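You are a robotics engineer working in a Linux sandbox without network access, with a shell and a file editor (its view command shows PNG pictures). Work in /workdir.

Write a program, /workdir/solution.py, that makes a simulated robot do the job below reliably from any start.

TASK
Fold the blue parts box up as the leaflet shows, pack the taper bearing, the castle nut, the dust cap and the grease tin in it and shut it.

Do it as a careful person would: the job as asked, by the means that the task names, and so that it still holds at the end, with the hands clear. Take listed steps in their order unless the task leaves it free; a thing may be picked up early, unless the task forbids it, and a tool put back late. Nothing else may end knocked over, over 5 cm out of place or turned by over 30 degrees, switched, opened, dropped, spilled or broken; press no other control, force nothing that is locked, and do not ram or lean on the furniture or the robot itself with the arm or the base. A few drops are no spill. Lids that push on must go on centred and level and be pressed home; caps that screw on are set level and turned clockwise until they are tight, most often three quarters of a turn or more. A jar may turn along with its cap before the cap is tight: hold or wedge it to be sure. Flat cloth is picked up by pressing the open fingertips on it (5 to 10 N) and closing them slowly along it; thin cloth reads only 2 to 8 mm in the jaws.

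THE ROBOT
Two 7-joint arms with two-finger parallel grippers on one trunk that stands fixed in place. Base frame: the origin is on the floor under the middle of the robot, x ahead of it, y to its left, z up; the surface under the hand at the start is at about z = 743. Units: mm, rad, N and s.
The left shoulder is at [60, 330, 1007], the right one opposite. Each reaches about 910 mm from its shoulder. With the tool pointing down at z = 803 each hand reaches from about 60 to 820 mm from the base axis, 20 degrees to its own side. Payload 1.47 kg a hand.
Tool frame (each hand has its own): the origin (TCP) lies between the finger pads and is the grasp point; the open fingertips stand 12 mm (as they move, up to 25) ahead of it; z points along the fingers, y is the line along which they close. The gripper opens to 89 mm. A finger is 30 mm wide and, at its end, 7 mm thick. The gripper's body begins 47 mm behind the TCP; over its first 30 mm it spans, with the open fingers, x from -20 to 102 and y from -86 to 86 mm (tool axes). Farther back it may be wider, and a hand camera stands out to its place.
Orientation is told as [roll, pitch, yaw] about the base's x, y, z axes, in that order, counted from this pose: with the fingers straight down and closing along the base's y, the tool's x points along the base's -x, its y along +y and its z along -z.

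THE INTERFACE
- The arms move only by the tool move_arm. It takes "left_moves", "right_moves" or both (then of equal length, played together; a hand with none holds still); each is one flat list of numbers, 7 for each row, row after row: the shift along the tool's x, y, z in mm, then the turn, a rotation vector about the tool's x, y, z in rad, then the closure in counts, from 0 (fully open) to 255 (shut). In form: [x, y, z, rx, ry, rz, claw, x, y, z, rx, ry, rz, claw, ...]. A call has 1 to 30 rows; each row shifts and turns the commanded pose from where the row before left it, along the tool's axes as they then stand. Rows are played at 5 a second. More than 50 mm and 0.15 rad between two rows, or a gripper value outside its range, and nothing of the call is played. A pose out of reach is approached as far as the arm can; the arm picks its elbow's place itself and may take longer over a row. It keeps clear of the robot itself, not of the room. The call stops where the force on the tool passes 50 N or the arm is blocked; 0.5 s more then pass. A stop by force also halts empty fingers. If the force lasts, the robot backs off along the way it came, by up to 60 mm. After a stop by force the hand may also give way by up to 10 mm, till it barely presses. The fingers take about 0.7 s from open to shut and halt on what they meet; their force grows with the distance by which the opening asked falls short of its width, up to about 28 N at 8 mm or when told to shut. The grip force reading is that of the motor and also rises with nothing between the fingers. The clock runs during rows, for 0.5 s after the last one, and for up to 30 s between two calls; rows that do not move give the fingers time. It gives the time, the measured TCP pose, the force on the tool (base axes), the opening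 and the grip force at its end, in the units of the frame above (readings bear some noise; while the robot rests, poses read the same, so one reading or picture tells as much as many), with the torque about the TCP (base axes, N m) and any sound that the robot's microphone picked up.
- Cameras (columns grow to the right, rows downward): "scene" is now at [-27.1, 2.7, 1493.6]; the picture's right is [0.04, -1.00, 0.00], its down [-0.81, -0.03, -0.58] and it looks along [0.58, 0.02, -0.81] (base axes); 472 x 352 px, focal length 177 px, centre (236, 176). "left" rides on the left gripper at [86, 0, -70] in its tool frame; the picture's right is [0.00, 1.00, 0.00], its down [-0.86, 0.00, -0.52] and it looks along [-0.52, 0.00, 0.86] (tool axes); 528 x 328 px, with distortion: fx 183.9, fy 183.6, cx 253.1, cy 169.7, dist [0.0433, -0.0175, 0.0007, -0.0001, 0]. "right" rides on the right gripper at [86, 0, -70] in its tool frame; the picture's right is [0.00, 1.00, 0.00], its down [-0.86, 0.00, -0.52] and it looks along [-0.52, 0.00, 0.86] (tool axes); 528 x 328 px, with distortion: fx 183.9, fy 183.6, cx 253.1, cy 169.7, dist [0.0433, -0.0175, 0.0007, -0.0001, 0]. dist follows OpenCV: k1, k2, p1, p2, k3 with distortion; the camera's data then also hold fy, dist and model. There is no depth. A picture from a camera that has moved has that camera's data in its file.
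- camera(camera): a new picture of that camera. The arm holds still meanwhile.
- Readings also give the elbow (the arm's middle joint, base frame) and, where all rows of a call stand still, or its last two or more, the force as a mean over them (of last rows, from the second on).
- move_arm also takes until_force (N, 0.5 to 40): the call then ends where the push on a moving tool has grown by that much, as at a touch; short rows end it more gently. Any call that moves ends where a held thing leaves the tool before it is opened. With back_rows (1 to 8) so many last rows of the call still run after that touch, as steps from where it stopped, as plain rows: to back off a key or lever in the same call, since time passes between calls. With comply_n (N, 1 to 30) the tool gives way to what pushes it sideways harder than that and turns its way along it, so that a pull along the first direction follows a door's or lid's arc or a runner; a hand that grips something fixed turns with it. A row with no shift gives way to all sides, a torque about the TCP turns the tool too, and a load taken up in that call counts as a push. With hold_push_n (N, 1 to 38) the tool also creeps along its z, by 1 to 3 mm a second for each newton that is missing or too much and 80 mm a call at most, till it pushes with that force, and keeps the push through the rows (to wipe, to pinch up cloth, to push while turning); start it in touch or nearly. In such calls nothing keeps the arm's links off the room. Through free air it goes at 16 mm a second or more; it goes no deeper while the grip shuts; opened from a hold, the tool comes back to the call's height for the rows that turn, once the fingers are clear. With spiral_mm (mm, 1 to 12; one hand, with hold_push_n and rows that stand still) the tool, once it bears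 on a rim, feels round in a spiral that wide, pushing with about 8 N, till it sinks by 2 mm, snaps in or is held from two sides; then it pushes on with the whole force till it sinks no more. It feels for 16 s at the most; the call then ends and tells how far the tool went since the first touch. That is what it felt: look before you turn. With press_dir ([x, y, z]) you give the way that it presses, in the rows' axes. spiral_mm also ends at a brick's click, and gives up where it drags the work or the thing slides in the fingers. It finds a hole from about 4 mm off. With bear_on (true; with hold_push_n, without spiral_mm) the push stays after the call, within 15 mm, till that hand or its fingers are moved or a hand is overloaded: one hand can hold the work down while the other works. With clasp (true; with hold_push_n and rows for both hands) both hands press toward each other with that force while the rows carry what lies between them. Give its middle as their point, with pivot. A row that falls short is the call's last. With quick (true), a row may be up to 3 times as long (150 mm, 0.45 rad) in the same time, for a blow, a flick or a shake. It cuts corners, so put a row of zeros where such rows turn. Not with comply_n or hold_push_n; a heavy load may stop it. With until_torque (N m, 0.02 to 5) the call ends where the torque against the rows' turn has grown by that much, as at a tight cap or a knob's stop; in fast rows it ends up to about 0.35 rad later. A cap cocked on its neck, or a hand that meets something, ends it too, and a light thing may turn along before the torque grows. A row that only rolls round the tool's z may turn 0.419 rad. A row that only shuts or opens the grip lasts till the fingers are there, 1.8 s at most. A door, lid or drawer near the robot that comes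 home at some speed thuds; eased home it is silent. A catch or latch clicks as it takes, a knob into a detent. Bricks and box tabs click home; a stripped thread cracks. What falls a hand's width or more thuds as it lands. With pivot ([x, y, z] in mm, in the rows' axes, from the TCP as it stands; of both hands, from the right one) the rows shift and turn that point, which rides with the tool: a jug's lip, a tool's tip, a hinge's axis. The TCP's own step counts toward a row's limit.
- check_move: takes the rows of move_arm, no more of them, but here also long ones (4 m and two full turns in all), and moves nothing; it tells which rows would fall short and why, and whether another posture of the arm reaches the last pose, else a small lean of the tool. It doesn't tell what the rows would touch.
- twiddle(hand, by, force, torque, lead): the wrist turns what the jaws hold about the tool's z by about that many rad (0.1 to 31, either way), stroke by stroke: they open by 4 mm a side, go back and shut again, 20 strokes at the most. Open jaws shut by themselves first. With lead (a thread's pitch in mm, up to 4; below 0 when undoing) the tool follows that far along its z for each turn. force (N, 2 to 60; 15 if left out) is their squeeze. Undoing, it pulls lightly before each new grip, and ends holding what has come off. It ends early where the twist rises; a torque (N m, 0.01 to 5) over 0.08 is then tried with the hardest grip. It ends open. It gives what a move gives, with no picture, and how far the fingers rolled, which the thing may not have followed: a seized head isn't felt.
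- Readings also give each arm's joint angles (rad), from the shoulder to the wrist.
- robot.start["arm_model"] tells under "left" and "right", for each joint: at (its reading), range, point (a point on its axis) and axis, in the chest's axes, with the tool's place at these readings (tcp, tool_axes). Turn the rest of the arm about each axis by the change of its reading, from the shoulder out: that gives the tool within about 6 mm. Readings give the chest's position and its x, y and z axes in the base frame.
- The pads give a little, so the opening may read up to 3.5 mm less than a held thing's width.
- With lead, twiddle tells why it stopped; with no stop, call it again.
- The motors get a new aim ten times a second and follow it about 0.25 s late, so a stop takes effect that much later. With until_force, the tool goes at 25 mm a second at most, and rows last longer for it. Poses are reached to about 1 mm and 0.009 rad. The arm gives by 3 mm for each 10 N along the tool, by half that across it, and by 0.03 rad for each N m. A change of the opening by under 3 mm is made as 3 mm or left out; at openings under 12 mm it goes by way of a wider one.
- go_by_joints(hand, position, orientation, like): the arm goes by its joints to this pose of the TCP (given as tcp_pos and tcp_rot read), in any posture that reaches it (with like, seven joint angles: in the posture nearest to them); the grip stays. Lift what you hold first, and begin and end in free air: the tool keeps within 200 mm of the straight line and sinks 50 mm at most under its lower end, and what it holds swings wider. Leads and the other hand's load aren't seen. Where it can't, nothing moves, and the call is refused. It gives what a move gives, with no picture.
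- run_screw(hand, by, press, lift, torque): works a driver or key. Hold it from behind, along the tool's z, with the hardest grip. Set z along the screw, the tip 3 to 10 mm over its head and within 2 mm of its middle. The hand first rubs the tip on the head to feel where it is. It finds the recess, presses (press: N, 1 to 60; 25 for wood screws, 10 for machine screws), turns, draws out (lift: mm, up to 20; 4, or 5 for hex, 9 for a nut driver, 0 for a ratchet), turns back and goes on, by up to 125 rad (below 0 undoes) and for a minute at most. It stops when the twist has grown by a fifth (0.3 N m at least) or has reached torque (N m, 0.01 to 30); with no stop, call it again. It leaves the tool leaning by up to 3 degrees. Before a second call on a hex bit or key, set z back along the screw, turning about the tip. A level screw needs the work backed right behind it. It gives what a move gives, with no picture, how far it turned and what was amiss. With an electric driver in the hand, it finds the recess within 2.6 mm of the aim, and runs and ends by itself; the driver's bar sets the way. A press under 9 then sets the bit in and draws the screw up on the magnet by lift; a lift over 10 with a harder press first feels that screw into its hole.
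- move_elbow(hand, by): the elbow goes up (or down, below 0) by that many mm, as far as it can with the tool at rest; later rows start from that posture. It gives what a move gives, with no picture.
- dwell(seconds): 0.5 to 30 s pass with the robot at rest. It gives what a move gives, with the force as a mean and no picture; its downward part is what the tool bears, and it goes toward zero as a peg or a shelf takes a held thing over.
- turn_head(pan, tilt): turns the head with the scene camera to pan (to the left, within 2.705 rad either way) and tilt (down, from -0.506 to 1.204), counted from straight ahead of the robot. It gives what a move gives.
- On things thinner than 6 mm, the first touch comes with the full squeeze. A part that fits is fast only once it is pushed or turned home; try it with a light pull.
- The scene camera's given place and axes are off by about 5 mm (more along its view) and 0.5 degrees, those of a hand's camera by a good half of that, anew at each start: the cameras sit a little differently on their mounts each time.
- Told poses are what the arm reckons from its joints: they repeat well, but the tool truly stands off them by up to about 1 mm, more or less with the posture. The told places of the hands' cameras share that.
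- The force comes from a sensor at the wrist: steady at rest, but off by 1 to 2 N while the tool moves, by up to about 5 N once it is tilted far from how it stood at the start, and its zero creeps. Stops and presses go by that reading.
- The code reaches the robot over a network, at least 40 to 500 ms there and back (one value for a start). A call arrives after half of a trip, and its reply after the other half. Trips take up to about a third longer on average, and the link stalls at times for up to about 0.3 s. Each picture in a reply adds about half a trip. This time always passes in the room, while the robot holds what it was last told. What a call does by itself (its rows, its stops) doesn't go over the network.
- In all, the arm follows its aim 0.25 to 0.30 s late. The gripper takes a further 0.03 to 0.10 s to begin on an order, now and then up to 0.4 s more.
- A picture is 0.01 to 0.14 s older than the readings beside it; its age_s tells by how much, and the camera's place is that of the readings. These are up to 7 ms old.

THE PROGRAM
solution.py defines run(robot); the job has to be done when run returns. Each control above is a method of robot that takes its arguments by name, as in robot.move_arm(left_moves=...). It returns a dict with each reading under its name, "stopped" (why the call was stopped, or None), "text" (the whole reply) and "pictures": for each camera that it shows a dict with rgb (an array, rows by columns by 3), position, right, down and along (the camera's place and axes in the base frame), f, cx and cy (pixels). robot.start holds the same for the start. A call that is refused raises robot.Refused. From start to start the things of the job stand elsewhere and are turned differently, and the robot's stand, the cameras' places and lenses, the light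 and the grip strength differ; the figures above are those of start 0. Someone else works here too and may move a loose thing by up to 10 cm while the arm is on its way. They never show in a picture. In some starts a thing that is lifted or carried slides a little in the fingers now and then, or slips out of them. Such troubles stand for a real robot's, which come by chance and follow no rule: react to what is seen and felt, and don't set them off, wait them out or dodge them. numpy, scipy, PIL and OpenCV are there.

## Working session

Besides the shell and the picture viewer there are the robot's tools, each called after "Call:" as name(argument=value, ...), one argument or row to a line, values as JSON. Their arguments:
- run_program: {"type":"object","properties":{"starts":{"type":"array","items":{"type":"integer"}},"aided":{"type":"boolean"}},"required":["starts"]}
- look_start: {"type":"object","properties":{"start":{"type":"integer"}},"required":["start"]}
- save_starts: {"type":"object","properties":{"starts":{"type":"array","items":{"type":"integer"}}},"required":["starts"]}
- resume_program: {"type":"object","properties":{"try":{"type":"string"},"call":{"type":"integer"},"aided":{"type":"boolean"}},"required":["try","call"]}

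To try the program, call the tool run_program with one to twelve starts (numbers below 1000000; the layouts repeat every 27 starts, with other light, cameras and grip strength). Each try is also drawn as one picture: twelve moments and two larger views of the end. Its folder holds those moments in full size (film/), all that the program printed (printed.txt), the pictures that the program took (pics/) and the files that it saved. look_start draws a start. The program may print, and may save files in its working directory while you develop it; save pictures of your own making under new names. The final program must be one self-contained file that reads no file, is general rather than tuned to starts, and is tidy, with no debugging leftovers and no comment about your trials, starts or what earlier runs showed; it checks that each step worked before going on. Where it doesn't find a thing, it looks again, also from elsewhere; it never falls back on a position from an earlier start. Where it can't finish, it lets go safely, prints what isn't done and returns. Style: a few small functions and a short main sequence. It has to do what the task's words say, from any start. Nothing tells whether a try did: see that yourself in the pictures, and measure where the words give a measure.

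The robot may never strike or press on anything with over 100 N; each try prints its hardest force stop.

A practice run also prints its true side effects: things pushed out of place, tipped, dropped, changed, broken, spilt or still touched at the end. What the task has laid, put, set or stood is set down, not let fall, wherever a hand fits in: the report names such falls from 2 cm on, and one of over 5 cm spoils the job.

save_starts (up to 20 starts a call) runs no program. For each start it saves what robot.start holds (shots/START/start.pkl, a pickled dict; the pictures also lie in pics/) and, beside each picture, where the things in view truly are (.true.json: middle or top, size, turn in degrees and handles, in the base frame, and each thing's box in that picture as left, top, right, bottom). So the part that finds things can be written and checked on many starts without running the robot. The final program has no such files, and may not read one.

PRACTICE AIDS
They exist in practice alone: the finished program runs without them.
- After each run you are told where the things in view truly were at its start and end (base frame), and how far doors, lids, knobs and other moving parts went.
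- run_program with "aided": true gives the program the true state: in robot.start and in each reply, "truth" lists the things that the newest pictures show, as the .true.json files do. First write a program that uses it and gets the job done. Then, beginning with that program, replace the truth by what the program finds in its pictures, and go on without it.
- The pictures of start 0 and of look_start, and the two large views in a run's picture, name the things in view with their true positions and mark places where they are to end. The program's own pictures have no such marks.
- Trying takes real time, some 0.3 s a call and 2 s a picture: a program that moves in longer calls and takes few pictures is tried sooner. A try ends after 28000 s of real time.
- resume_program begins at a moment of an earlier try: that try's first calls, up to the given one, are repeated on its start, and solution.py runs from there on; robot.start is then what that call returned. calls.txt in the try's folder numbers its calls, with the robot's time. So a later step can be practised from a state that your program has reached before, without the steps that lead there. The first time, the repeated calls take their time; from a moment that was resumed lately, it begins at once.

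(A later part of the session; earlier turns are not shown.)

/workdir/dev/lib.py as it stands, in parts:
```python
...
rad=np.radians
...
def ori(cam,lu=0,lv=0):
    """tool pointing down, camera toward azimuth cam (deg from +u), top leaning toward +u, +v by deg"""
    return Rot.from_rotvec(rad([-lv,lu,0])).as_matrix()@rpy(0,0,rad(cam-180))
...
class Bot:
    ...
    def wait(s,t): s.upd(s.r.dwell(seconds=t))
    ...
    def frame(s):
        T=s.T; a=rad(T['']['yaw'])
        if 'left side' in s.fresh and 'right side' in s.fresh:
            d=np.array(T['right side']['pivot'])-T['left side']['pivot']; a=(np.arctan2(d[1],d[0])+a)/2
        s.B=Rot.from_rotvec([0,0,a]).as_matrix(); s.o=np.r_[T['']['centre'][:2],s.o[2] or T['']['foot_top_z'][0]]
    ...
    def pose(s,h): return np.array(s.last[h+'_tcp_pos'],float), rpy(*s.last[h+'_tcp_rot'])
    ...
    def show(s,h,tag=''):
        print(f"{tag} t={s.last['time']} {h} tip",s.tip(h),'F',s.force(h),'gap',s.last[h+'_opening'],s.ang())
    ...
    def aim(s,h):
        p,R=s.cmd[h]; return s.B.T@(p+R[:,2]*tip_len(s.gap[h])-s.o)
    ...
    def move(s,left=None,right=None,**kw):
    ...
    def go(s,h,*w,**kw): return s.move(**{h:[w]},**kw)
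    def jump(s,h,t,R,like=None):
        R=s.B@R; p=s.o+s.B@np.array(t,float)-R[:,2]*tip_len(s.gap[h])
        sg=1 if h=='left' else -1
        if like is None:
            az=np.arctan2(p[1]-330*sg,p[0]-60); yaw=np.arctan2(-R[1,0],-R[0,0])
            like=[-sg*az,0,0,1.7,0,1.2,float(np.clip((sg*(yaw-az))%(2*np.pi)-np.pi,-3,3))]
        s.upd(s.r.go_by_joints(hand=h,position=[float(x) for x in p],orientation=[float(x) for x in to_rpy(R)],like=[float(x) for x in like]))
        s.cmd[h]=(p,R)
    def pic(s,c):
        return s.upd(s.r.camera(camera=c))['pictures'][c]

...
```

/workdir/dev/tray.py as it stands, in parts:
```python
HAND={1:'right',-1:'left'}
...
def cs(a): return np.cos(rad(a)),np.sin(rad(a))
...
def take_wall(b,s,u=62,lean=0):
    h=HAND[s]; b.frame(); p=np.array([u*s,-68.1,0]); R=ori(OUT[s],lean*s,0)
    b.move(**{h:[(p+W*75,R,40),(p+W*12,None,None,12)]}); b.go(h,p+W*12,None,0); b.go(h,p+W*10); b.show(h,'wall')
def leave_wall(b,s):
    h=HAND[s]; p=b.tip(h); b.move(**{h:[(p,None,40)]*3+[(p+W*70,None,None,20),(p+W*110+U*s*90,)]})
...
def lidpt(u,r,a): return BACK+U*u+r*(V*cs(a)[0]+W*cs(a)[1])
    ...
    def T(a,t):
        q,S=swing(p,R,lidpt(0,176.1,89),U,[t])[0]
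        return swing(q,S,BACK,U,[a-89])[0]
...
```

View /workdir/dev/m.png

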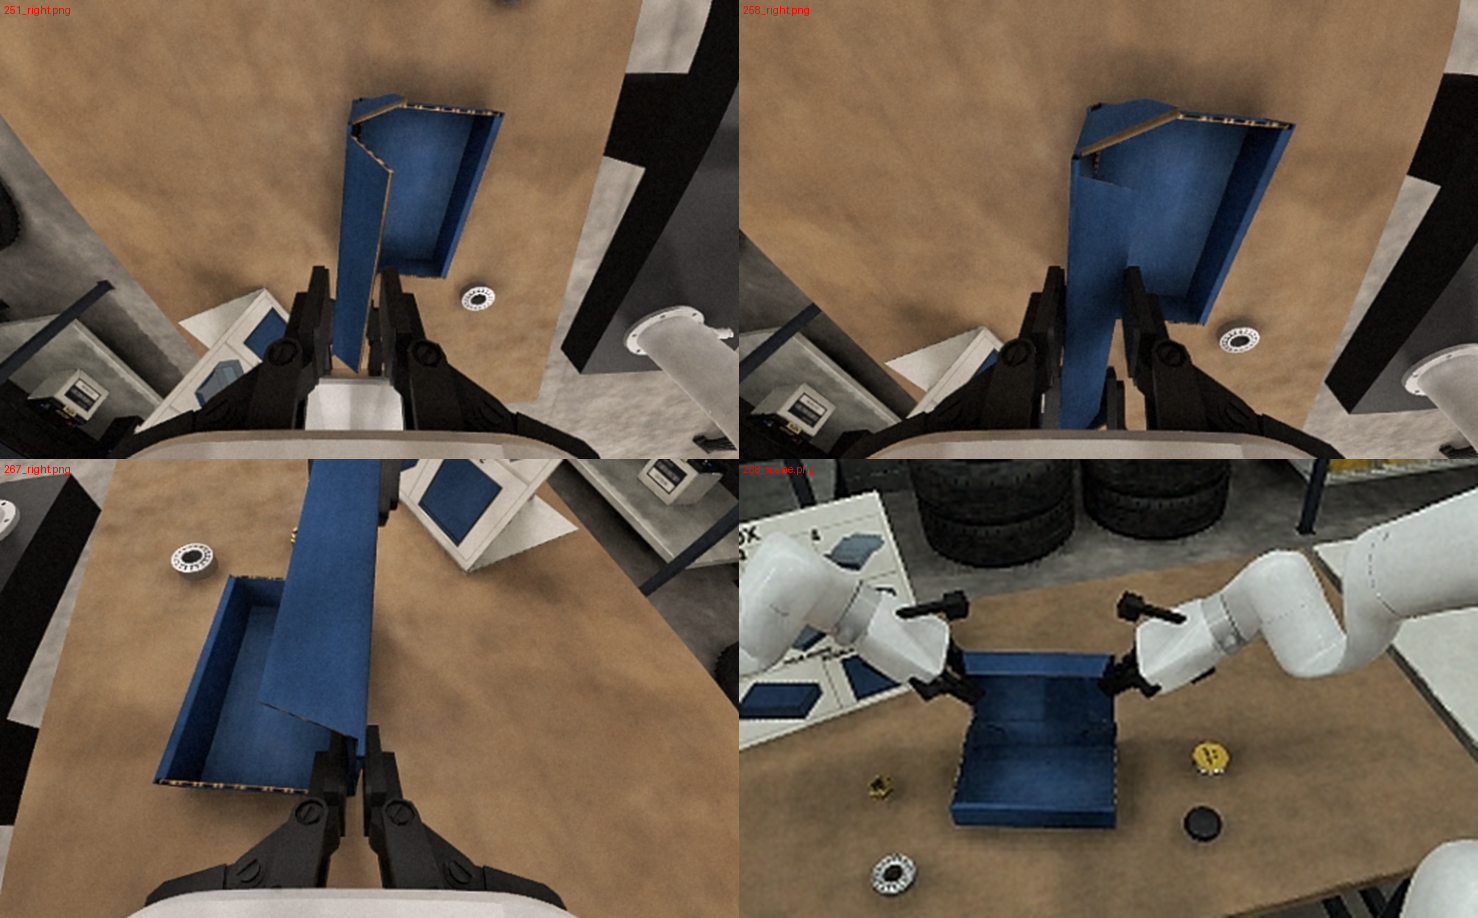

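```bash
cd /workdir; tail -1 runs/029_start6/calls.txt
cat > dev/e12.py <<'EOF'
def pack(b,h,name,uv):
    t=b.T[name]; p=b.B.T@(np.array(t['centre'])-b.o); p[2]=4; R=ori(90); d=t['size'][0]
    b.move(**{h:[(p+W*110,R,d+26),(p+W*30,),(p,None,None,10)]}); b.go(h,p,None,d-8); b.show(h,'picked '+name)
    q=np.array([*uv,7.]); b.move(**{h:[(p+W*90,),(q+W*90,),(q+W*10,None,None,15)]})
    b.go(h,q-W*5,None,None,2,until_force=3); b.show(h,'set'); q=b.aim(h)+W*1
    b.move(**{h:[(q,None,d+8)]*3+[(q+W*100,None,None,20),(q+W*150+U*np.sign(uv[0])*150,)]})
def run(robot):
    b=Bot(robot); b.frame(); b.gap['right']=0
    mv={}
    for s,h in HAND.items():
        p=b.aim(h); mv[h]=[(p-V*10,None,60)]*4+[(p+U*s*70,None,None,8),(p+U*s*110+W*60,)]
    b.move(**mv); b.pic('scene'); b.frame(); b.show('left','released')
    for s,h in HAND.items(): b.jump(h,[220*s,-60,160],ori(90))
    b.pic('scene')
    pack(b,'right','grease tin',(45,28)); pack(b,'right','dust cap',(45,-26))
    pack(b,'left','castle nut',(-45,-26)); pack(b,'left','taper bearing',(-45,24))
    b.pic('scene'); b.show('left')
    b.jump('left',[-130,-68,150],ori(180,-15,0)); take_wall(b,-1,70,15); b.jump('right',[50,100,220],ori(0,0,-10)); b.pic('right')
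EOF
cat dev/lib.py dev/tray.py dev/e12.py > solution.py
```

```text
217 455.3 s camera
```

Call:
resume_program(
  try="029_start6",
  call=217,
  aided=true,
)

```text
start 6: the program ran to its end; ended at 540 s after 34 calls; force stops 0; side effects: kit box front is still touched; kit box inner is still touched; picture: runs/030_start6/film.png
truly, at the start (base frame, mm): blue parts box middle [552.0, 0.0, 750.0], turned -93.0 degrees; taper bearing middle [421.0, 198.0, 757.0], turned -180.0 degrees; blue parts box inside top [554.0, 0.0, 752.0], turned -93.0 degrees; castle nut middle [563.0, 228.0, 758.0], turned -102.0 degrees; dust cap middle [440.0, -204.0, 758.0], turned 78.0 degrees; grease tin middle [543.0, -240.0, 758.0], turned 5.0 degrees; blue parts box left front ear middle [463.0, 133.0, 750.0], turned to -0.0 degrees (shut 90.0, open 0.0); blue parts box left side middle [558.0, 128.0, 750.0], turned to 0.0 degrees (shut 90.0, open 0.0); blue parts box wall top middle [434.0, 6.0, 750.0], turned to -0.0 degrees (shut 90.0, open 0.0); blue parts box inner wall middle [409.0, 8.0, 750.0], turned to 0.0 degrees (shut 90.0, open 0.0); blue parts box front wall middle [459.0, 5.0, 750.0], turned to -0.0 degrees (shut 90.0, open 0.0); blue parts box left back ear middle [651.0, 124.0, 750.0], turned to 0.0 degrees (shut 90.0, open 0.0); blue parts box right front ear middle [450.0, -123.0, 750.0], turned to -0.0 degrees (shut 90.0, open 0.0); blue parts box right side middle [545.0, -128.0, 750.0], turned to 0.0 degrees (shut 90.0, open 0.0); blue parts box back wall middle [645.0, -4.0, 750.0], turned to -0.0 degrees (shut 90.0, open 0.0); blue parts box left lid wing middle [742.0, 109.0, 750.0], turned to 0.0 degrees (shut 90.0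, open 0.0)
truly, at the end (base frame, mm): blue parts box middle [477.0, -72.0, 750.0], turned -84.0 degrees; taper bearing middle [421.0, 185.0, 757.0], turned -179.0 degrees; blue parts box inside top [479.0, -72.0, 752.0], turned -84.0 degrees; castle nut middle [441.0, 13.0, 761.0], turned -91.0 degrees; dust cap middle [441.0, -28.0, 761.0], turned 84.0 degrees; grease tin middle [492.0, 9.0, 761.0], turned 12.0 degrees; blue parts box left front ear middle [401.0, 0.0, 772.0], turned to 89.6 degrees (shut 90.0, open 0.0); blue parts box wall top middle [410.0, -79.0, 793.0], turned to 88.5 degrees (shut 90.0, open 0.0); blue parts box inner wall middle [413.0, -79.0, 772.0], turned to 92.1 degrees (shut 90.0, open 0.0); blue parts box front wall middle [406.0, -80.0, 772.0], turned to 89.7 degrees (shut 90.0, open 0.0); blue parts box left side middle [467.0, 34.0, 772.0], turned to 89.1 degrees (shut 90.0, open 0.0); blue parts box left back ear middle [539.0, 17.0, 772.0], turned to 84.1 degrees (shut 90.0, open 0.0); blue parts box lid flap middle [677.0, -52.0, 867.0], turned to 100.0 degrees (shut 90.0, open 0.0); blue parts box back wall middle [566.0, -64.0, 763.0], turned to 37.2 degrees (shut 90.0, open 0.0); blue parts box right lid wing middle [639.0, -157.0, 830.0], turned to 96.4 degrees (shut 90.0, open 0.0); blue parts box lid middle [636.0, -56.0, 816.0], turned to -1.1 degrees (shut 90.0, open 0.0)
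truly, parts that move: blue parts box left front ear turns from 90 (shut) to 0 (open) degrees: -0 at the start, -0 to 89.6 on the way, 89.6 at the end; blue parts box left side turns from 90 (shut) to 0 (open) degrees: 0 at the start, 0 to 89.3 on the way, 89.1 at the end; blue parts box wall top turns from 90 (shut) to 0 (open) degrees: -0 at the start, -0 to 88.5 on the way, 88.5 at the end; blue parts box inner wall turns from 90 (shut) to 0 (open) degrees: 0 at the start, 0 to 92.1 on the way, 92.1 at the end; blue parts box front wall turns from 90 (shut) to 0 (open) degrees: -0 at the start, -0 to 89.7 on the way, 89.7 at the end; blue parts box left back ear turns from 90 (shut) to 0 (open) degrees: 0 at the start, 0 to 88.9 on the way, 84.1 at the end; blue parts box right front ear turns from 90 (shut) to 0 (open) degrees: -0 at the start, -0 to -0 on the way, -0 at the end; blue parts box right side turns from 90 (shut) to 0 (open) degrees: 0 at the start, 0 to 90.4 on the way, 90.4 at the end
```

```bash
cd /workdir; dev/LL; dev/M 4 1.4; tail -1 runs/030*/calls.txt
```

```text
runs/030_start6
released t=458.9 left tip [-171.9  182.5  187.1] F [ 1.4  2.5 -0.1] gap 60.3 BW=43.2 LBE=85.3 LLW=101.9 lid=0.6 LF=100.3 RBE=86.5 RLW=96.6 box [0. 0. 1.] -98 0
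picked grease tin t=470.5 right tip [256.8 147.    5.4] F [ 0.7 -0.   0.7] gap 49.2 BW=43.2 LBE=85.3 LLW=101.9 lid=0.6 RBE=86.5 RLW=96.6 box [0. 0. 1.] -98 0
set t=476.5 right tip [45.1 28.3  7.1] F [1.  0.1 1. ] gap 49.2 BW=43.2 LBE=85.3 lid=0.6 RBE=86.5 RLW=96.6 box [0. 0. 1.] -98 0
picked dust cap t=482.8 right tip [234.8  39.6   4.5] F [0.8 0.  0.8] gap 50.7 BW=43.2 LBE=85.3 LLW=101.9 RBE=86.5 RLW=96.6 box [0. 0. 1.] -98 0
set t=488.6 right tip [ 45.4 -25.5   6.5] F [ 0.8 -0.2  0.9] gap 50.7 BW=43.2 LBE=85.3 RBE=86.5 RLW=96.6 box [0. 0. 1.] -98 0
picked castle nut t=495.5 left tip [-210.1  104.2    4.6] F [ 0.3  0.1 -0.3] gap 30.0 BW=43.2 LBE=85.3 LLW=101.9 lid=0.6 RBE=86.5 RLW=96.6 box [0. 0. 1.] -98 0
set t=501.3 left tip [-44.3 -25.1   6.6] F [0.3 0.2 0.5] gap 30.0 BW=43.2 LBE=85.3 LLW=101.9 RBE=86.5 box [0. 0. 1.] -98 0
picked taper bearing t=509.0 left tip [-160.4  -30.6    7.5] F [-1.   0.6  8.3] gap 41.7 BW=36.4 LBE=83.7 LLW=101.8 RBE=85.8 box [12.7 25.   1. ] -86 0
   >> stopped in row 2 (left hand): the held thing left the tool; the commanded pose is now the measured one
set t=525.6 left tip [-51.7  24.4   3. ] F [0.3 0.  0. ] gap 44.1 BW=37.3 LBE=84.0 LLW=101.8 lid=-1.1 box [92. 58.  1.] -84 0
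 t=529.4 left tip [-202.1   25.1  153. ] F [0.1 0.3 0.2] gap 60.0 BW=37.3 LBE=84.1 LLW=101.8 RBE=85.9 box [97.9 58.8  1. ] -84 0
wall t=537.2 left tip [-68.  -67.7  17.1] F [-1.8 -3.6 16.8] gap 9.6 BW=37.2 LBE=84.1 LLW=101.8 RBE=85.9 box [ 1.  -0.1  1. ] -84 0
251 539.9 s camera
```

View /workdir/dev/m.png

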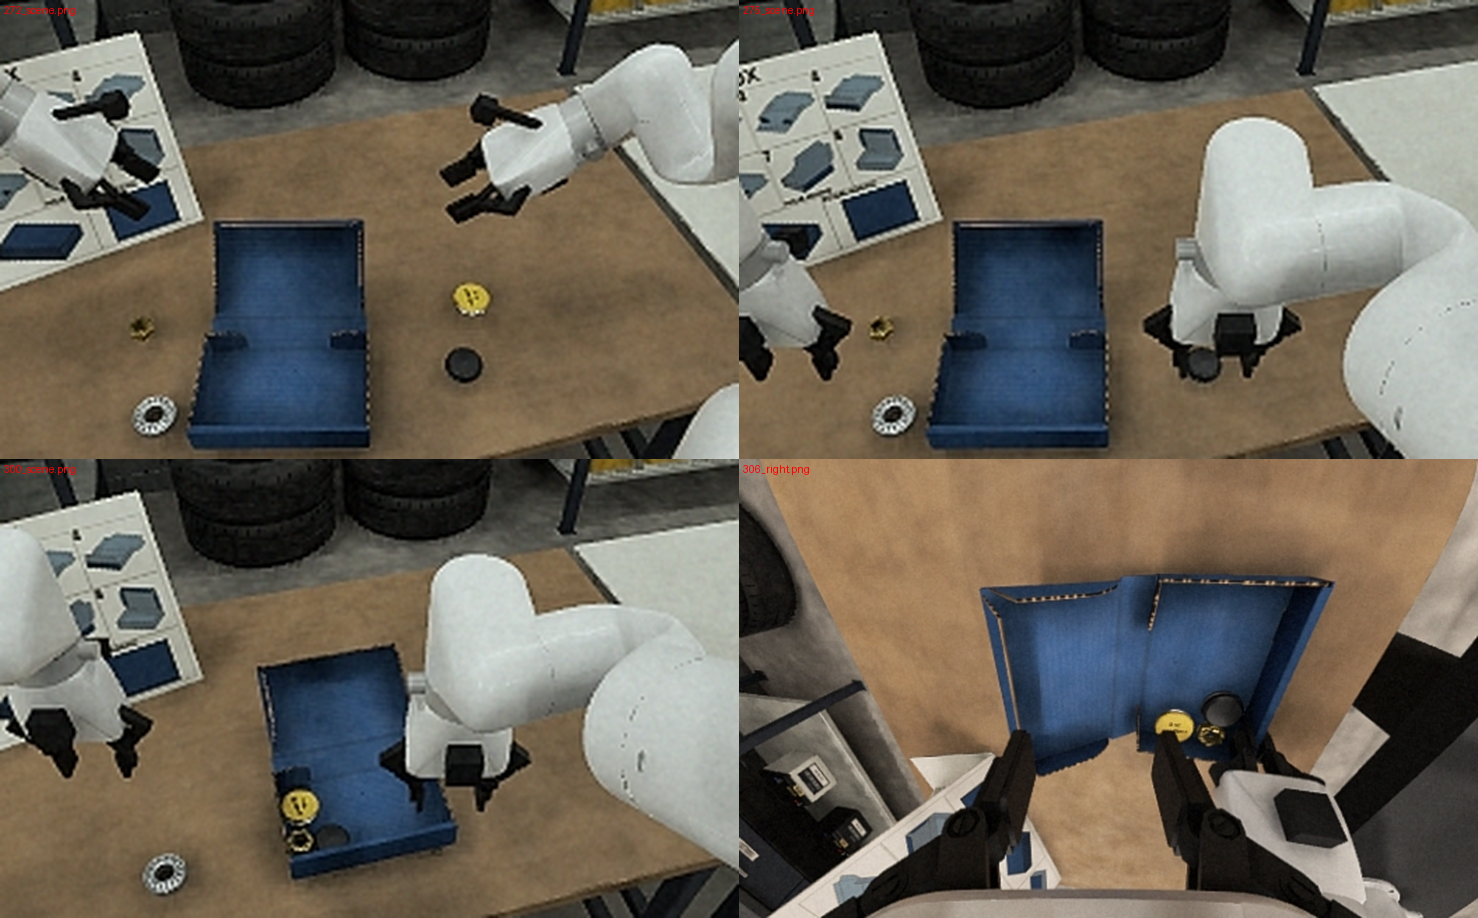

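```bash
cd /workdir; 
cat > dev/e13.py <<'EOF'
def run(robot):
    b=Bot(robot); b.frame(); b.gap['left']=0; h='right'; u=40; R=ori(0,0,-5)
    HL=np.array([u,71.5,44.6])
    def corner(e): return HL+134.5*(W*cs(e)[1]-V*cs(e)[0])+1.5*(W*cs(e)[0]+V*cs(e)[1])
    def A(a,g): return (lidpt(u,177.6,a)+V*(3-g/2)-W*14,R,g,8)
    p=A(37,60)[0]+V*10
    b.move(right=[(p+W*70,R,60),(p,None,None,12)])
    b.move(right=[A(a,60) for a in np.linspace(37,80,14)]); b.show(h,'80'); b.pic(h)
    def Vb(e,g=20):
        e1=min(e,85); d=g/(1/np.tan(rad(max(e1,1)))+1/np.tan(rad(100-e1))); back=d/np.tan(rad(max(e1,1)))
        return (corner(e)+V*(back-g/2)-W*max(d,np.interp(e,[60,90],[0,9])),ori(0),g,6)
    b.move(right=[Vb(90,40),Vb(85,30),Vb(80),Vb(75),Vb(70)]); b.show(h,'e70'); b.pic(h)
    leave_wall(b,-1); b.show(h,'left gone')
    for e0,e1 in ((70,50),(50,35),(35,20),(20,10),(10,4),(4,0)):
        b.move(right=[Vb(e) for e in np.linspace(e0,e1,6)]); b.show(h,f'e{e1}')
        if e1 in(35,10,0): b.pic(h)
    b.go(h,Vb(0)[0]-W*5,None,None,1,until_force=12); b.show(h,'pressed')
    p=b.aim(h)
    for k in (6,12,25,50):
        b.go(h,p+W*k,None,None,3); b.show(h,f'up {k}')
    b.wait(10); b.pic(h); b.show(h,'end')
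EOF
cat dev/lib.py dev/tray.py dev/e13.py > solution.py
```

```text
(no output)
```

Call:
resume_program(
  try="030_start6",
  call=251,
  aided=true,
)

```text
start 6: the program crashed; ended at 562 s after 12 calls; force stops 1, the hardest at 53 N; side effects: kit box lid is still touched; kit box flap is still touched; picture: runs/031_start6/film.png
truly, at the start (base frame, mm): blue parts box middle [552.0, 0.0, 750.0], turned -93.0 degrees; taper bearing middle [421.0, 198.0, 757.0], turned -180.0 degrees; blue parts box inside top [554.0, 0.0, 752.0], turned -93.0 degrees; castle nut middle [563.0, 228.0, 758.0], turned -102.0 degrees; dust cap middle [440.0, -204.0, 758.0], turned 78.0 degrees; grease tin middle [543.0, -240.0, 758.0], turned 5.0 degrees; blue parts box left front ear middle [463.0, 133.0, 750.0], turned to -0.0 degrees (shut 90.0, open 0.0); blue parts box left side middle [558.0, 128.0, 750.0], turned to 0.0 degrees (shut 90.0, open 0.0); blue parts box wall top middle [434.0, 6.0, 750.0], turned to -0.0 degrees (shut 90.0, open 0.0); blue parts box inner wall middle [409.0, 8.0, 750.0], turned to 0.0 degrees (shut 90.0, open 0.0); blue parts box front wall middle [459.0, 5.0, 750.0], turned to -0.0 degrees (shut 90.0, open 0.0); blue parts box left back ear middle [651.0, 124.0, 750.0], turned to 0.0 degrees (shut 90.0, open 0.0); blue parts box right front ear middle [450.0, -123.0, 750.0], turned to -0.0 degrees (shut 90.0, open 0.0); blue parts box right side middle [545.0, -128.0, 750.0], turned to 0.0 degrees (shut 90.0, open 0.0); blue parts box back wall middle [645.0, -4.0, 750.0], turned to -0.0 degrees (shut 90.0, open 0.0); blue parts box left lid wing middle [742.0, 109.0, 750.0], turned to 0.0 degrees (shut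 90.0, open 0.0)
truly, at the end (base frame, mm): blue parts box middle [461.0, -74.0, 750.0], turned -84.0 degrees; taper bearing middle [421.0, 185.0, 757.0], turned -179.0 degrees; blue parts box inside top [462.0, -74.0, 752.0], turned -84.0 degrees; castle nut middle [439.0, 13.0, 761.0], turned -74.0 degrees; dust cap middle [453.0, -36.0, 761.0], turned 74.0 degrees; grease tin middle [479.0, 7.0, 761.0], turned 11.0 degrees; blue parts box lid flap middle [452.0, -75.0, 890.0], turned to 65.7 degrees (shut 90.0, open 0.0); blue parts box lid middle [509.0, -69.0, 842.0], turned to 62.6 degrees (shut 90.0, open 0.0); blue parts box right lid wing middle [505.0, -169.0, 834.0], turned to 99.1 degrees (shut 90.0, open 0.0); blue parts box left lid wing middle [485.0, 27.0, 834.0], turned to 102.7 degrees (shut 90.0, open 0.0); blue parts box wall top middle [392.0, -81.0, 793.0], turned to 87.7 degrees (shut 90.0, open 0.0); blue parts box left side middle [450.0, 31.0, 772.0], turned to 91.2 degrees (shut 90.0, open 0.0); blue parts box right side middle [472.0, -179.0, 772.0], turned to 91.8 degrees (shut 90.0, open 0.0); blue parts box inner wall middle [396.0, -81.0, 772.0], turned to 91.3 degrees (shut 90.0, open 0.0); blue parts box front wall middle [389.0, -82.0, 772.0], turned to 89.3 degrees (shut 90.0, open 0.0); blue parts box right back ear middle [537.0, -148.0, 771.0], turned to 89.6 degrees (shut 90.0, open 0.0)
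truly, parts that move: blue parts box left front ear turns from 90 (shut) to 0 (open) degrees: -0 at the start, -0 to 89.6 on the way, 89.6 at the end; blue parts box left side turns from 90 (shut) to 0 (open) degrees: 0 at the start, 0 to 91.2 on the way, 91.2 at the end; blue parts box wall top turns from 90 (shut) to 0 (open) degrees: -0 at the start, -0 to 88.6 on the way, 87.7 at the end; blue parts box inner wall turns from 90 (shut) to 0 (open) degrees: 0 at the start, 0 to 92.1 on the way, 91.3 at the end; blue parts box front wall turns from 90 (shut) to 0 (open) degrees: -0 at the start, -0 to 89.9 on the way, 89.3 at the end; blue parts box left back ear turns from 90 (shut) to 0 (open) degrees: 0 at the start, 0 to 90.1 on the way, 90.1 at the end; blue parts box right front ear turns from 90 (shut) to 0 (open) degrees: -0 at the start, -0 to 89.6 on the way, 89.6 at the end; blue parts box right side turns from 90 (shut) to 0 (open) degrees: 0 at the start, 0 to 91.9 on the way, 91.8 at the end
Traceback (most recent call last):
  File "solution.py", line 246, in run
    b.move(right=[Vb(e) for e in np.linspace(e0,e1,6)]); b.show(h,f'e{e1}')
    ~~~~~~^^^^^^^^^^^^^^^^^^^^^^^^^^^^^^^^^^^^^^^^^^^^^
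  File "solution.py", line 94, in move
    s.pic('left'); s.pic('right'); raise RuntimeError('hard stop')
                                   ^^^^^^^^^^^^^^^^^^^^^^^^^^^^^^^
RuntimeError: hard stop
```

```bash
cd /workdir; dev/LL; dev/M 6 1.4; tail -1 runs/031*/calls.txt
```

```text
runs/031_start6
80 t=548.6 right tip [ 40.4  76.6 162. ] F [1.4 0.4 0.7] gap 59.1 LBE=88.4 LLW=101.8 lid=4.4 LF=100.0 RLW=96.4 box [1.1 0.9 1. ] -84 0
e70 t=551.7 right tip [ 40.3  22.5 164.8] F [0.3 3.  1.6] gap 38.1 LBE=90.1 LLW=101.8 lid=13.8 LF=86.2 RLW=96.4 box [ 1.  -0.1  2. ] -84 0
   off aim left [-1.3 -1.1 -6.7]
left gone t=554.3 right tip [ 39.6  22.5 166.9] F [1.4 1.5 5.4] gap 37.2 BW=90.6 LLW=101.8 lid=7.7 LF=93.3 RBE=90.0 RLW=96.4 box [  0.5 -14.1   1. ] -84 0
e50 t=557.1 right tip [ 39.4 -11.5 142.4] F [ 2.1 -0.3  6.8] gap 40.5 LLW=101.8 lid=61.1 LF=64.4 RBE=87.9 RLW=96.4 box [  0.5 -14.1   1. ] -84 0
e35 t=559.9 right tip [ 39.3 -20.2 136. ] F [ 4.   3.8 30.1] gap 40.8 LLW=106.4 lid=64.8 LF=62.2 RLW=100.6 box [  0.5 -14.1   1. ] -84 0
   >> stopped in row 8 (right hand): the force on the tool passed its limit at 53 N (the readings are from after the stop); the commanded pose is now the measured one
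HARD t=562.0 right tip [ 39.4 -22.2 136.8] F [1.7 0.4 4.6] gap 40.5 LLW=104.1 lid=62.6 LF=65.7 RLW=99.5 box [  0.3 -16.1   1. ] -84 0
263 562.1 s camera
```

View /workdir/dev/m.png

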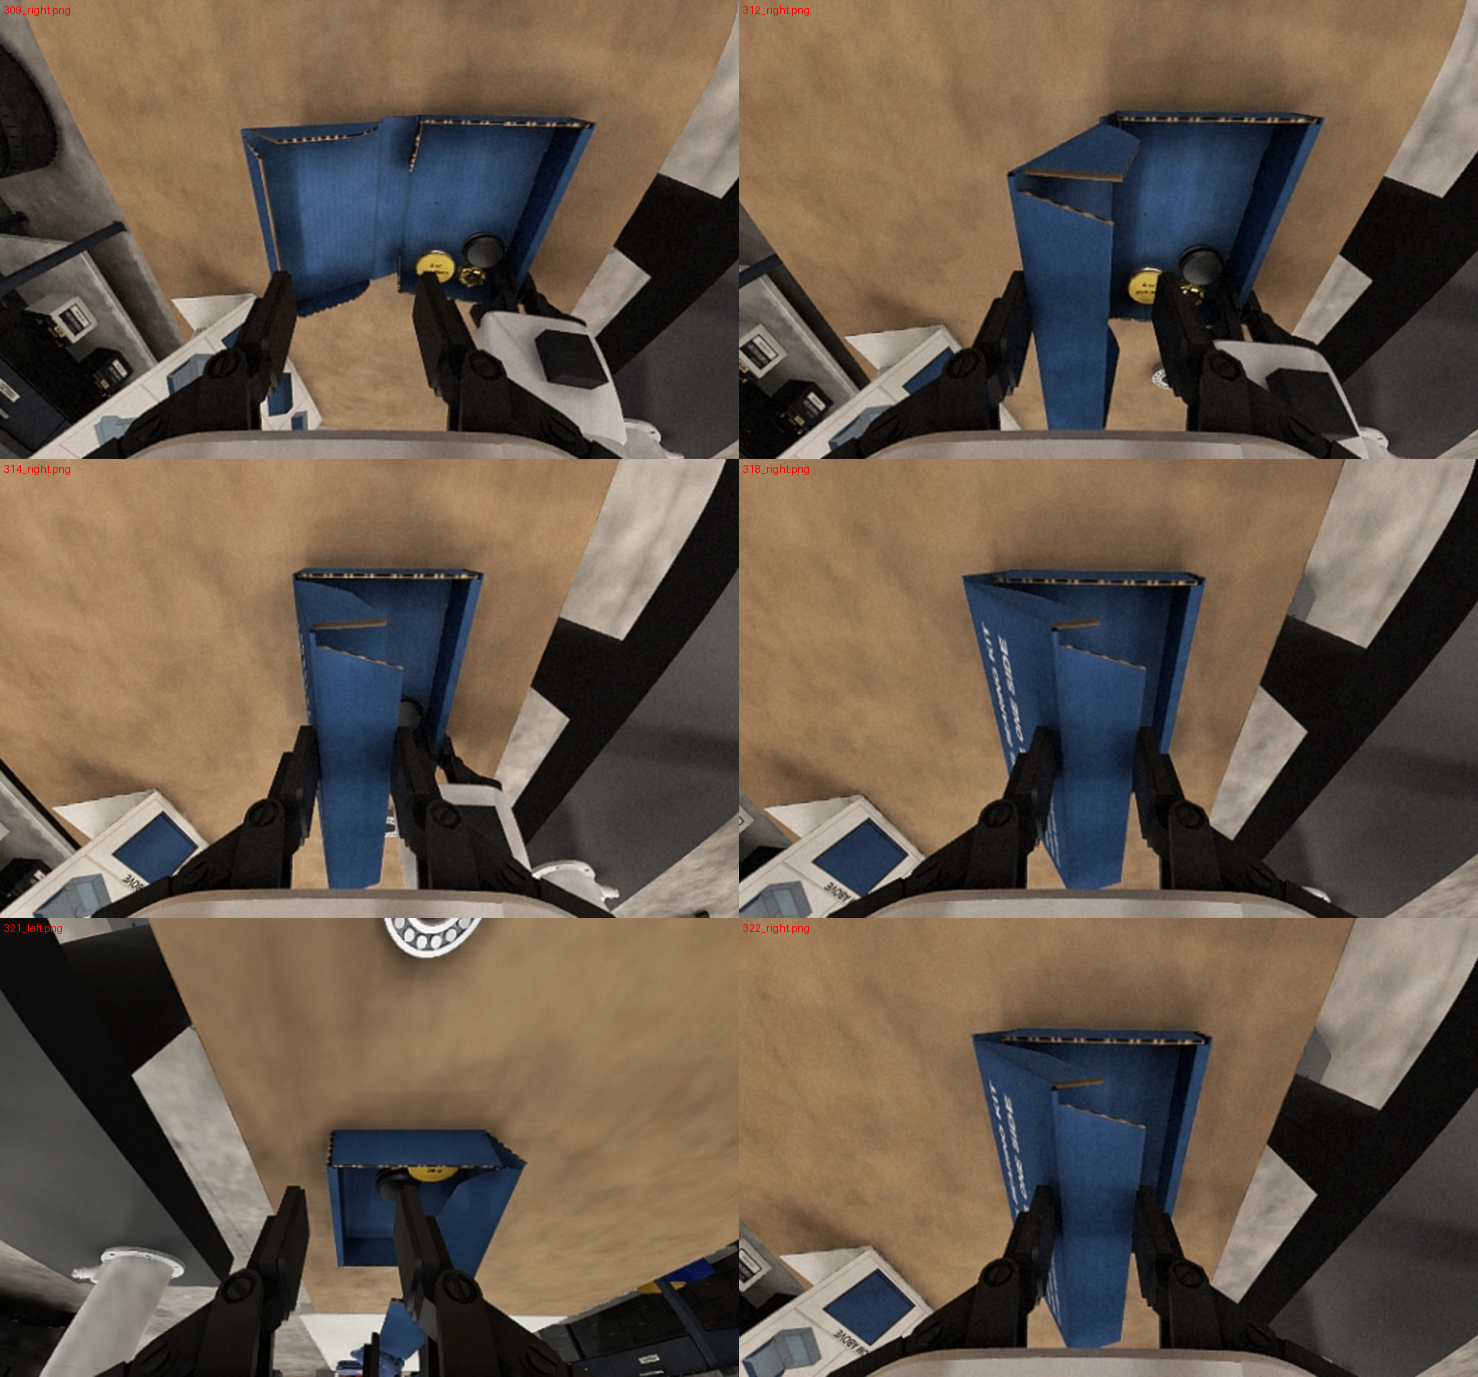

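```bash
cd /workdir; 
cat > dev/e13.py <<'EOF'
def run(robot):
    b=Bot(robot); b.frame(); b.gap['left']=0; h='right'; u=15
    leave_wall(b,-1); b.pic('scene'); b.frame(); b.cmd['left']=b.pose('left')
    b.move(left=[([-30,-110,90],ori(180,-25,-30),0),([-20,-90,34],None,None,12),([-20,-81,34],None,None,4)]); b.show('left','stop')
    HL=np.array([u,71.5,44.6]); R=ori(90,5,-8); R=ori(90,0,-8); off=R[:,0]*15
    def face(e,r): return (HL+r*(W*cs(e)[1]-V*cs(e)[0])+1.5*(W*cs(e)[0]+V*cs(e)[1])+off,R,None,6)
    def A(a): return (lidpt(u,177.6,a)+V*3-W*14+off,R,None,8)
    p=A(37)[0]+V*10
    b.jump(h,p+W*70,R)
    b.move(right=[(p+W*60,R,30),(p,None,None,12)])
    b.move(right=[A(a) for a in np.linspace(37,85,14)]); b.show(h,'85'); b.pic(h)
    r=lambda e:np.interp(e,[0,70,90],[120,112,116])
    for e0,e1 in ((90,70),(70,55),(55,45),(45,32),(32,20),(20,10),(10,4),(4,1)):
        b.move(right=[face(e,r(e)) for e in np.linspace(e0,e1,6)],until_force=15); b.pic(h); b.show(h,f'e{e1}')
        if b.last['stopped']: return
        if e1==45: b.pic('scene'); b.go('left',[-120,-130,70]); b.show(h,'left gone')
    b.go(h,face(0,120)[0]-W*5,None,None,1,until_force=12); b.show(h,'pressed')
    p=b.aim(h)
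    for k in (6,12,25,50):
        b.go(h,p+W*k,None,None,3); b.show(h,f'up {k}')
    b.wait(10); b.pic(h); b.show(h,'end')
EOF
cat dev/lib.py dev/tray.py dev/e13.py > solution.py
```

```text
(no output)
```

Call:
resume_program(
  try="030_start6",
  call=251,
  aided=true,
)

```text
start 6: the program ran to its end; ended at 574 s after 23 calls; force stops 0; side effects: kit box lid is still touched; picture: runs/032_start6/film.png
truly, at the start (base frame, mm): blue parts box middle [552.0, 0.0, 750.0], turned -93.0 degrees; taper bearing middle [421.0, 198.0, 757.0], turned -180.0 degrees; blue parts box inside top [554.0, 0.0, 752.0], turned -93.0 degrees; castle nut middle [563.0, 228.0, 758.0], turned -102.0 degrees; dust cap middle [440.0, -204.0, 758.0], turned 78.0 degrees; grease tin middle [543.0, -240.0, 758.0], turned 5.0 degrees; blue parts box left front ear middle [463.0, 133.0, 750.0], turned to -0.0 degrees (shut 90.0, open 0.0); blue parts box left side middle [558.0, 128.0, 750.0], turned to 0.0 degrees (shut 90.0, open 0.0); blue parts box wall top middle [434.0, 6.0, 750.0], turned to -0.0 degrees (shut 90.0, open 0.0); blue parts box inner wall middle [409.0, 8.0, 750.0], turned to 0.0 degrees (shut 90.0, open 0.0); blue parts box front wall middle [459.0, 5.0, 750.0], turned to -0.0 degrees (shut 90.0, open 0.0); blue parts box left back ear middle [651.0, 124.0, 750.0], turned to 0.0 degrees (shut 90.0, open 0.0); blue parts box right front ear middle [450.0, -123.0, 750.0], turned to -0.0 degrees (shut 90.0, open 0.0); blue parts box right side middle [545.0, -128.0, 750.0], turned to 0.0 degrees (shut 90.0, open 0.0); blue parts box back wall middle [645.0, -4.0, 750.0], turned to -0.0 degrees (shut 90.0, open 0.0); blue parts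 box left lid wing middle [742.0, 109.0, 750.0], turned to 0.0 degrees (shut 90.0, open 0.0)
truly, at the end (base frame, mm): blue parts box middle [469.0, -78.0, 750.0], turned -88.0 degrees; taper bearing middle [421.0, 185.0, 757.0], turned -179.0 degrees; blue parts box inside top [471.0, -78.0, 752.0], turned -88.0 degrees; dust cap middle [447.0, -33.0, 761.0], turned 79.0 degrees; grease tin middle [489.0, 2.0, 761.0], turned 8.0 degrees; blue parts box lid middle [475.0, -78.0, 808.0], turned to 76.9 degrees (shut 90.0, open 0.0); blue parts box lid flap middle [410.0, -80.0, 805.0], turned to 100.0 degrees (shut 90.0, open 0.0); blue parts box wall top middle [401.0, -80.0, 793.0], turned to 87.9 degrees (shut 90.0, open 0.0); blue parts box inner wall middle [404.0, -80.0, 772.0], turned to 91.2 degrees (shut 90.0, open 0.0); blue parts box front wall middle [397.0, -80.0, 772.0], turned to 89.3 degrees (shut 90.0, open 0.0); blue parts box right lid wing middle [472.0, -178.0, 793.0], turned to 96.4 degrees (shut 90.0, open 0.0); blue parts box back wall middle [540.0, -76.0, 772.0], turned to 90.6 degrees (shut 90.0, open 0.0); blue parts box right side middle [472.0, -184.0, 772.0], turned to 90.4 degrees (shut 90.0, open 0.0); blue parts box left lid wing middle [466.0, 20.0, 793.0], turned to 103.3 degrees (shut 90.0, open 0.0); blue parts box right back ear middle [539.0, -158.0, 771.0], turned to 90.0 degrees (shut 90.0, open 0.0); blue parts box left side middle [466.0, 29.0, 772.0], turned to 89.1 degrees (shut 90.0, open 0.0)
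truly, parts that move: blue parts box left front ear turns from 90 (shut) to 0 (open) degrees: -0 at the start, -0 to -0 on the way, -0 at the end; blue parts box left side turns from 90 (shut) to 0 (open) degrees: 0 at the start, 0 to 89.1 on the way, 89.1 at the end; blue parts box wall top turns from 90 (shut) to 0 (open) degrees: -0 at the start, -0 to 88.5 on the way, 87.9 at the end; blue parts box inner wall turns from 90 (shut) to 0 (open) degrees: 0 at the start, 0 to 92.1 on the way, 91.2 at the end; blue parts box front wall turns from 90 (shut) to 0 (open) degrees: -0 at the start, -0 to 89.7 on the way, 89.3 at the end; blue parts box left back ear turns from 90 (shut) to 0 (open) degrees: 0 at the start, 0 to 84.1 on the way, 84.1 at the end; blue parts box right front ear turns from 90 (shut) to 0 (open) degrees: -0 at the start, -0 to -0 on the way, -0 at the end; blue parts box right side turns from 90 (shut) to 0 (open) degrees: 0 at the start, 0 to 90.4 on the way, 90.4 at the end
```

```bash
cd /workdir; dev/LL; dev/M 12 1; tail -1 runs/032*/calls.txt
```

```text
runs/032_start6
   off aim left [-1.5 -1.3 -6.3]
stop t=546.7 left tip [-18.6 -80.6  34.1] F [0.4 2.  0.3] gap 0.0 BW=37.3 LBE=84.1 lid=-1.1 LF=100.0 RLW=96.4 box [0. 0. 1.] -84 0
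85 t=557.3 right tip [ 14.9 105.1 166.6] F [1.1 0.4 1.1] gap 30.0 BW=80.5 LLW=101.8 lid=5.2 LF=100.0 RLW=96.4 box [ 0.8 -2.1  1. ] -85 0
e70 t=560.6 right tip [ 14.7  50.2 152.9] F [1.3 1.4 1.8] gap 30.0 BW=90.6 LLW=101.8 lid=17.8 LF=100.0 RLW=96.4 box [ 0.7 -3.1  1. ] -85 0
e55 t=562.7 right tip [ 14.7  23.3 141.2] F [0.9 1.7 1.1] gap 30.0 BW=90.6 LLW=101.8 lid=32.4 LF=100.0 RBE=90.1 RLW=96.4 box [ 1.7 -3.2  2. ] -86 0
e45 t=564.6 right tip [ 14.9   6.8 128.9] F [1.2 1.4 1. ] gap 30.0 BW=90.6 LLW=101.8 lid=43.1 LF=100.0 RBE=90.1 RLW=96.4 box [ 1.7 -3.2  2. ] -86 1
left gone t=566.4 right tip [ 15.    6.9 129.2] F [1.5 0.5 1.6] gap 30.0 BW=90.6 LLW=101.8 lid=43.0 LF=100.0 RBE=90.0 RLW=96.4 box [ 1.6 -4.2  1. ] -87 0
e32 t=568.3 right tip [ 14.6 -10.8 109.9] F [0.5 0.7 1.8] gap 30.0 BW=90.6 LLW=101.8 lid=55.9 LF=100.0 RBE=90.0 RLW=96.4 box [ 2.4 -6.3  1. ] -88 0
e20 t=570.2 right tip [ 14.7 -23.3  88.6] F [1.6 0.4 1.6] gap 30.0 BW=90.6 LLW=101.8 lid=68.3 LF=100.0 RBE=90.0 RLW=96.4 box [ 3.2 -7.4  1. ] -88 0
e10 t=572.0 right tip [ 13.8 -28.7  72.6] F [ 1.  -0.5  6.7] gap 30.3 BW=90.6 LLW=101.9 lid=76.8 LF=100.0 RBE=90.0 RLW=96.4 box [ 3.2 -7.4  1. ] -88 0
e4 t=574.0 right tip [ 14.1 -29.3  72.1] F [ 2.2 -0.3  4.6] gap 28.8 BW=90.6 LLW=103.3 lid=76.9 LF=100.0 RBE=90.0 RLW=96.4 box [ 5.  -9.6  1. ] -88 0
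274 574.1 s camera
```

View /workdir/dev/m.png

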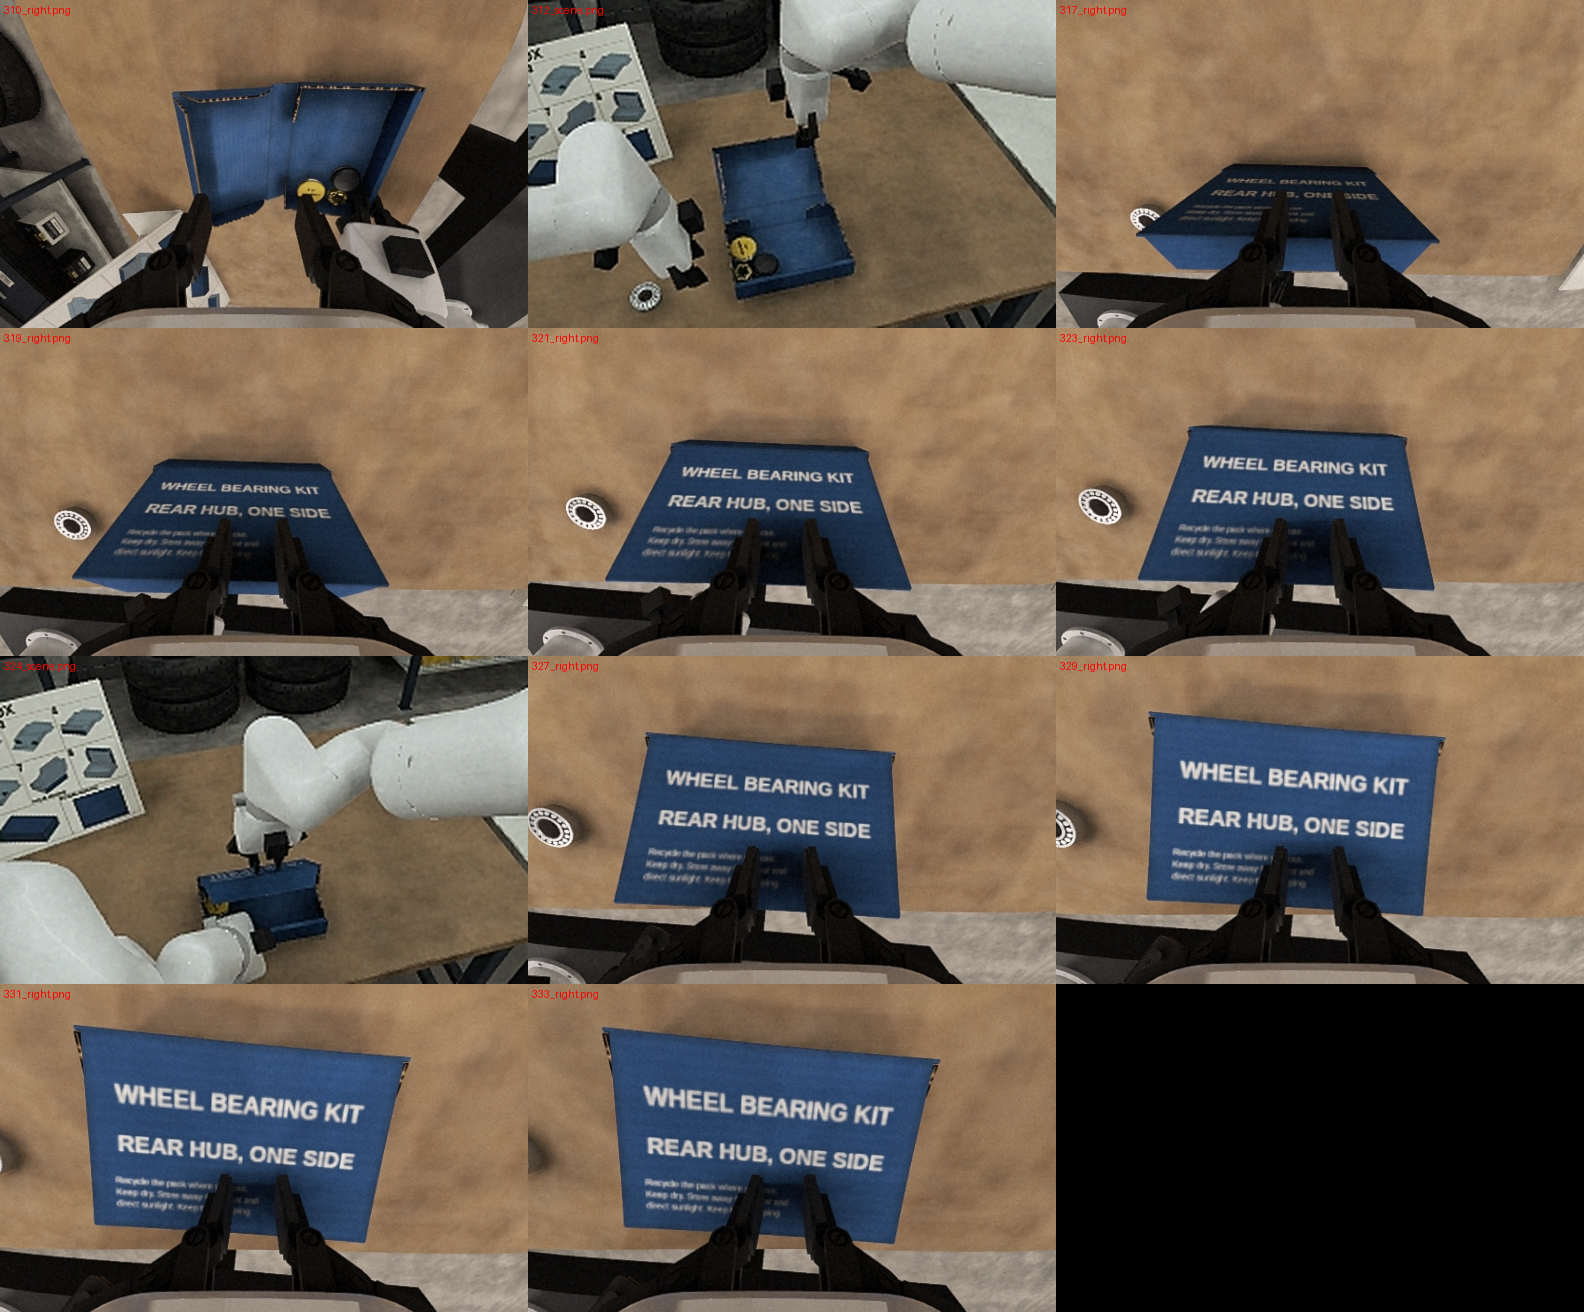

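```bash
cd /workdir; grep -n -E " 50[0-9]\.[0-9] s" runs/030_start6/calls.txt
sed -i "s/    leave_wall(b,-1); b.pic('scene'); b.frame(); b.cmd\['left'\]=b.pose('left')/    b.jump('left',[-120,-110,130],ori(180,-25,-30)); b.pic('scene'); b.frame()/; s/A(37)/A(43)/; s/linspace(37,85/linspace(43,85/; s/u=15/u=0/; s/\[-20,-90,34\]/[-5,-90,34]/; s/\[-20,-81,34\]/[-5,-81,34]/" dev/e13.py; cat dev/lib.py dev/tray.py dev/e13.py > solution.py
```

```text
236:236 501.3 s move_arm
237:237 505.3 s move_arm
238:238 507.6 s move_arm
239:239 509.0 s move_arm
240:240 509.8 s move_arm
```

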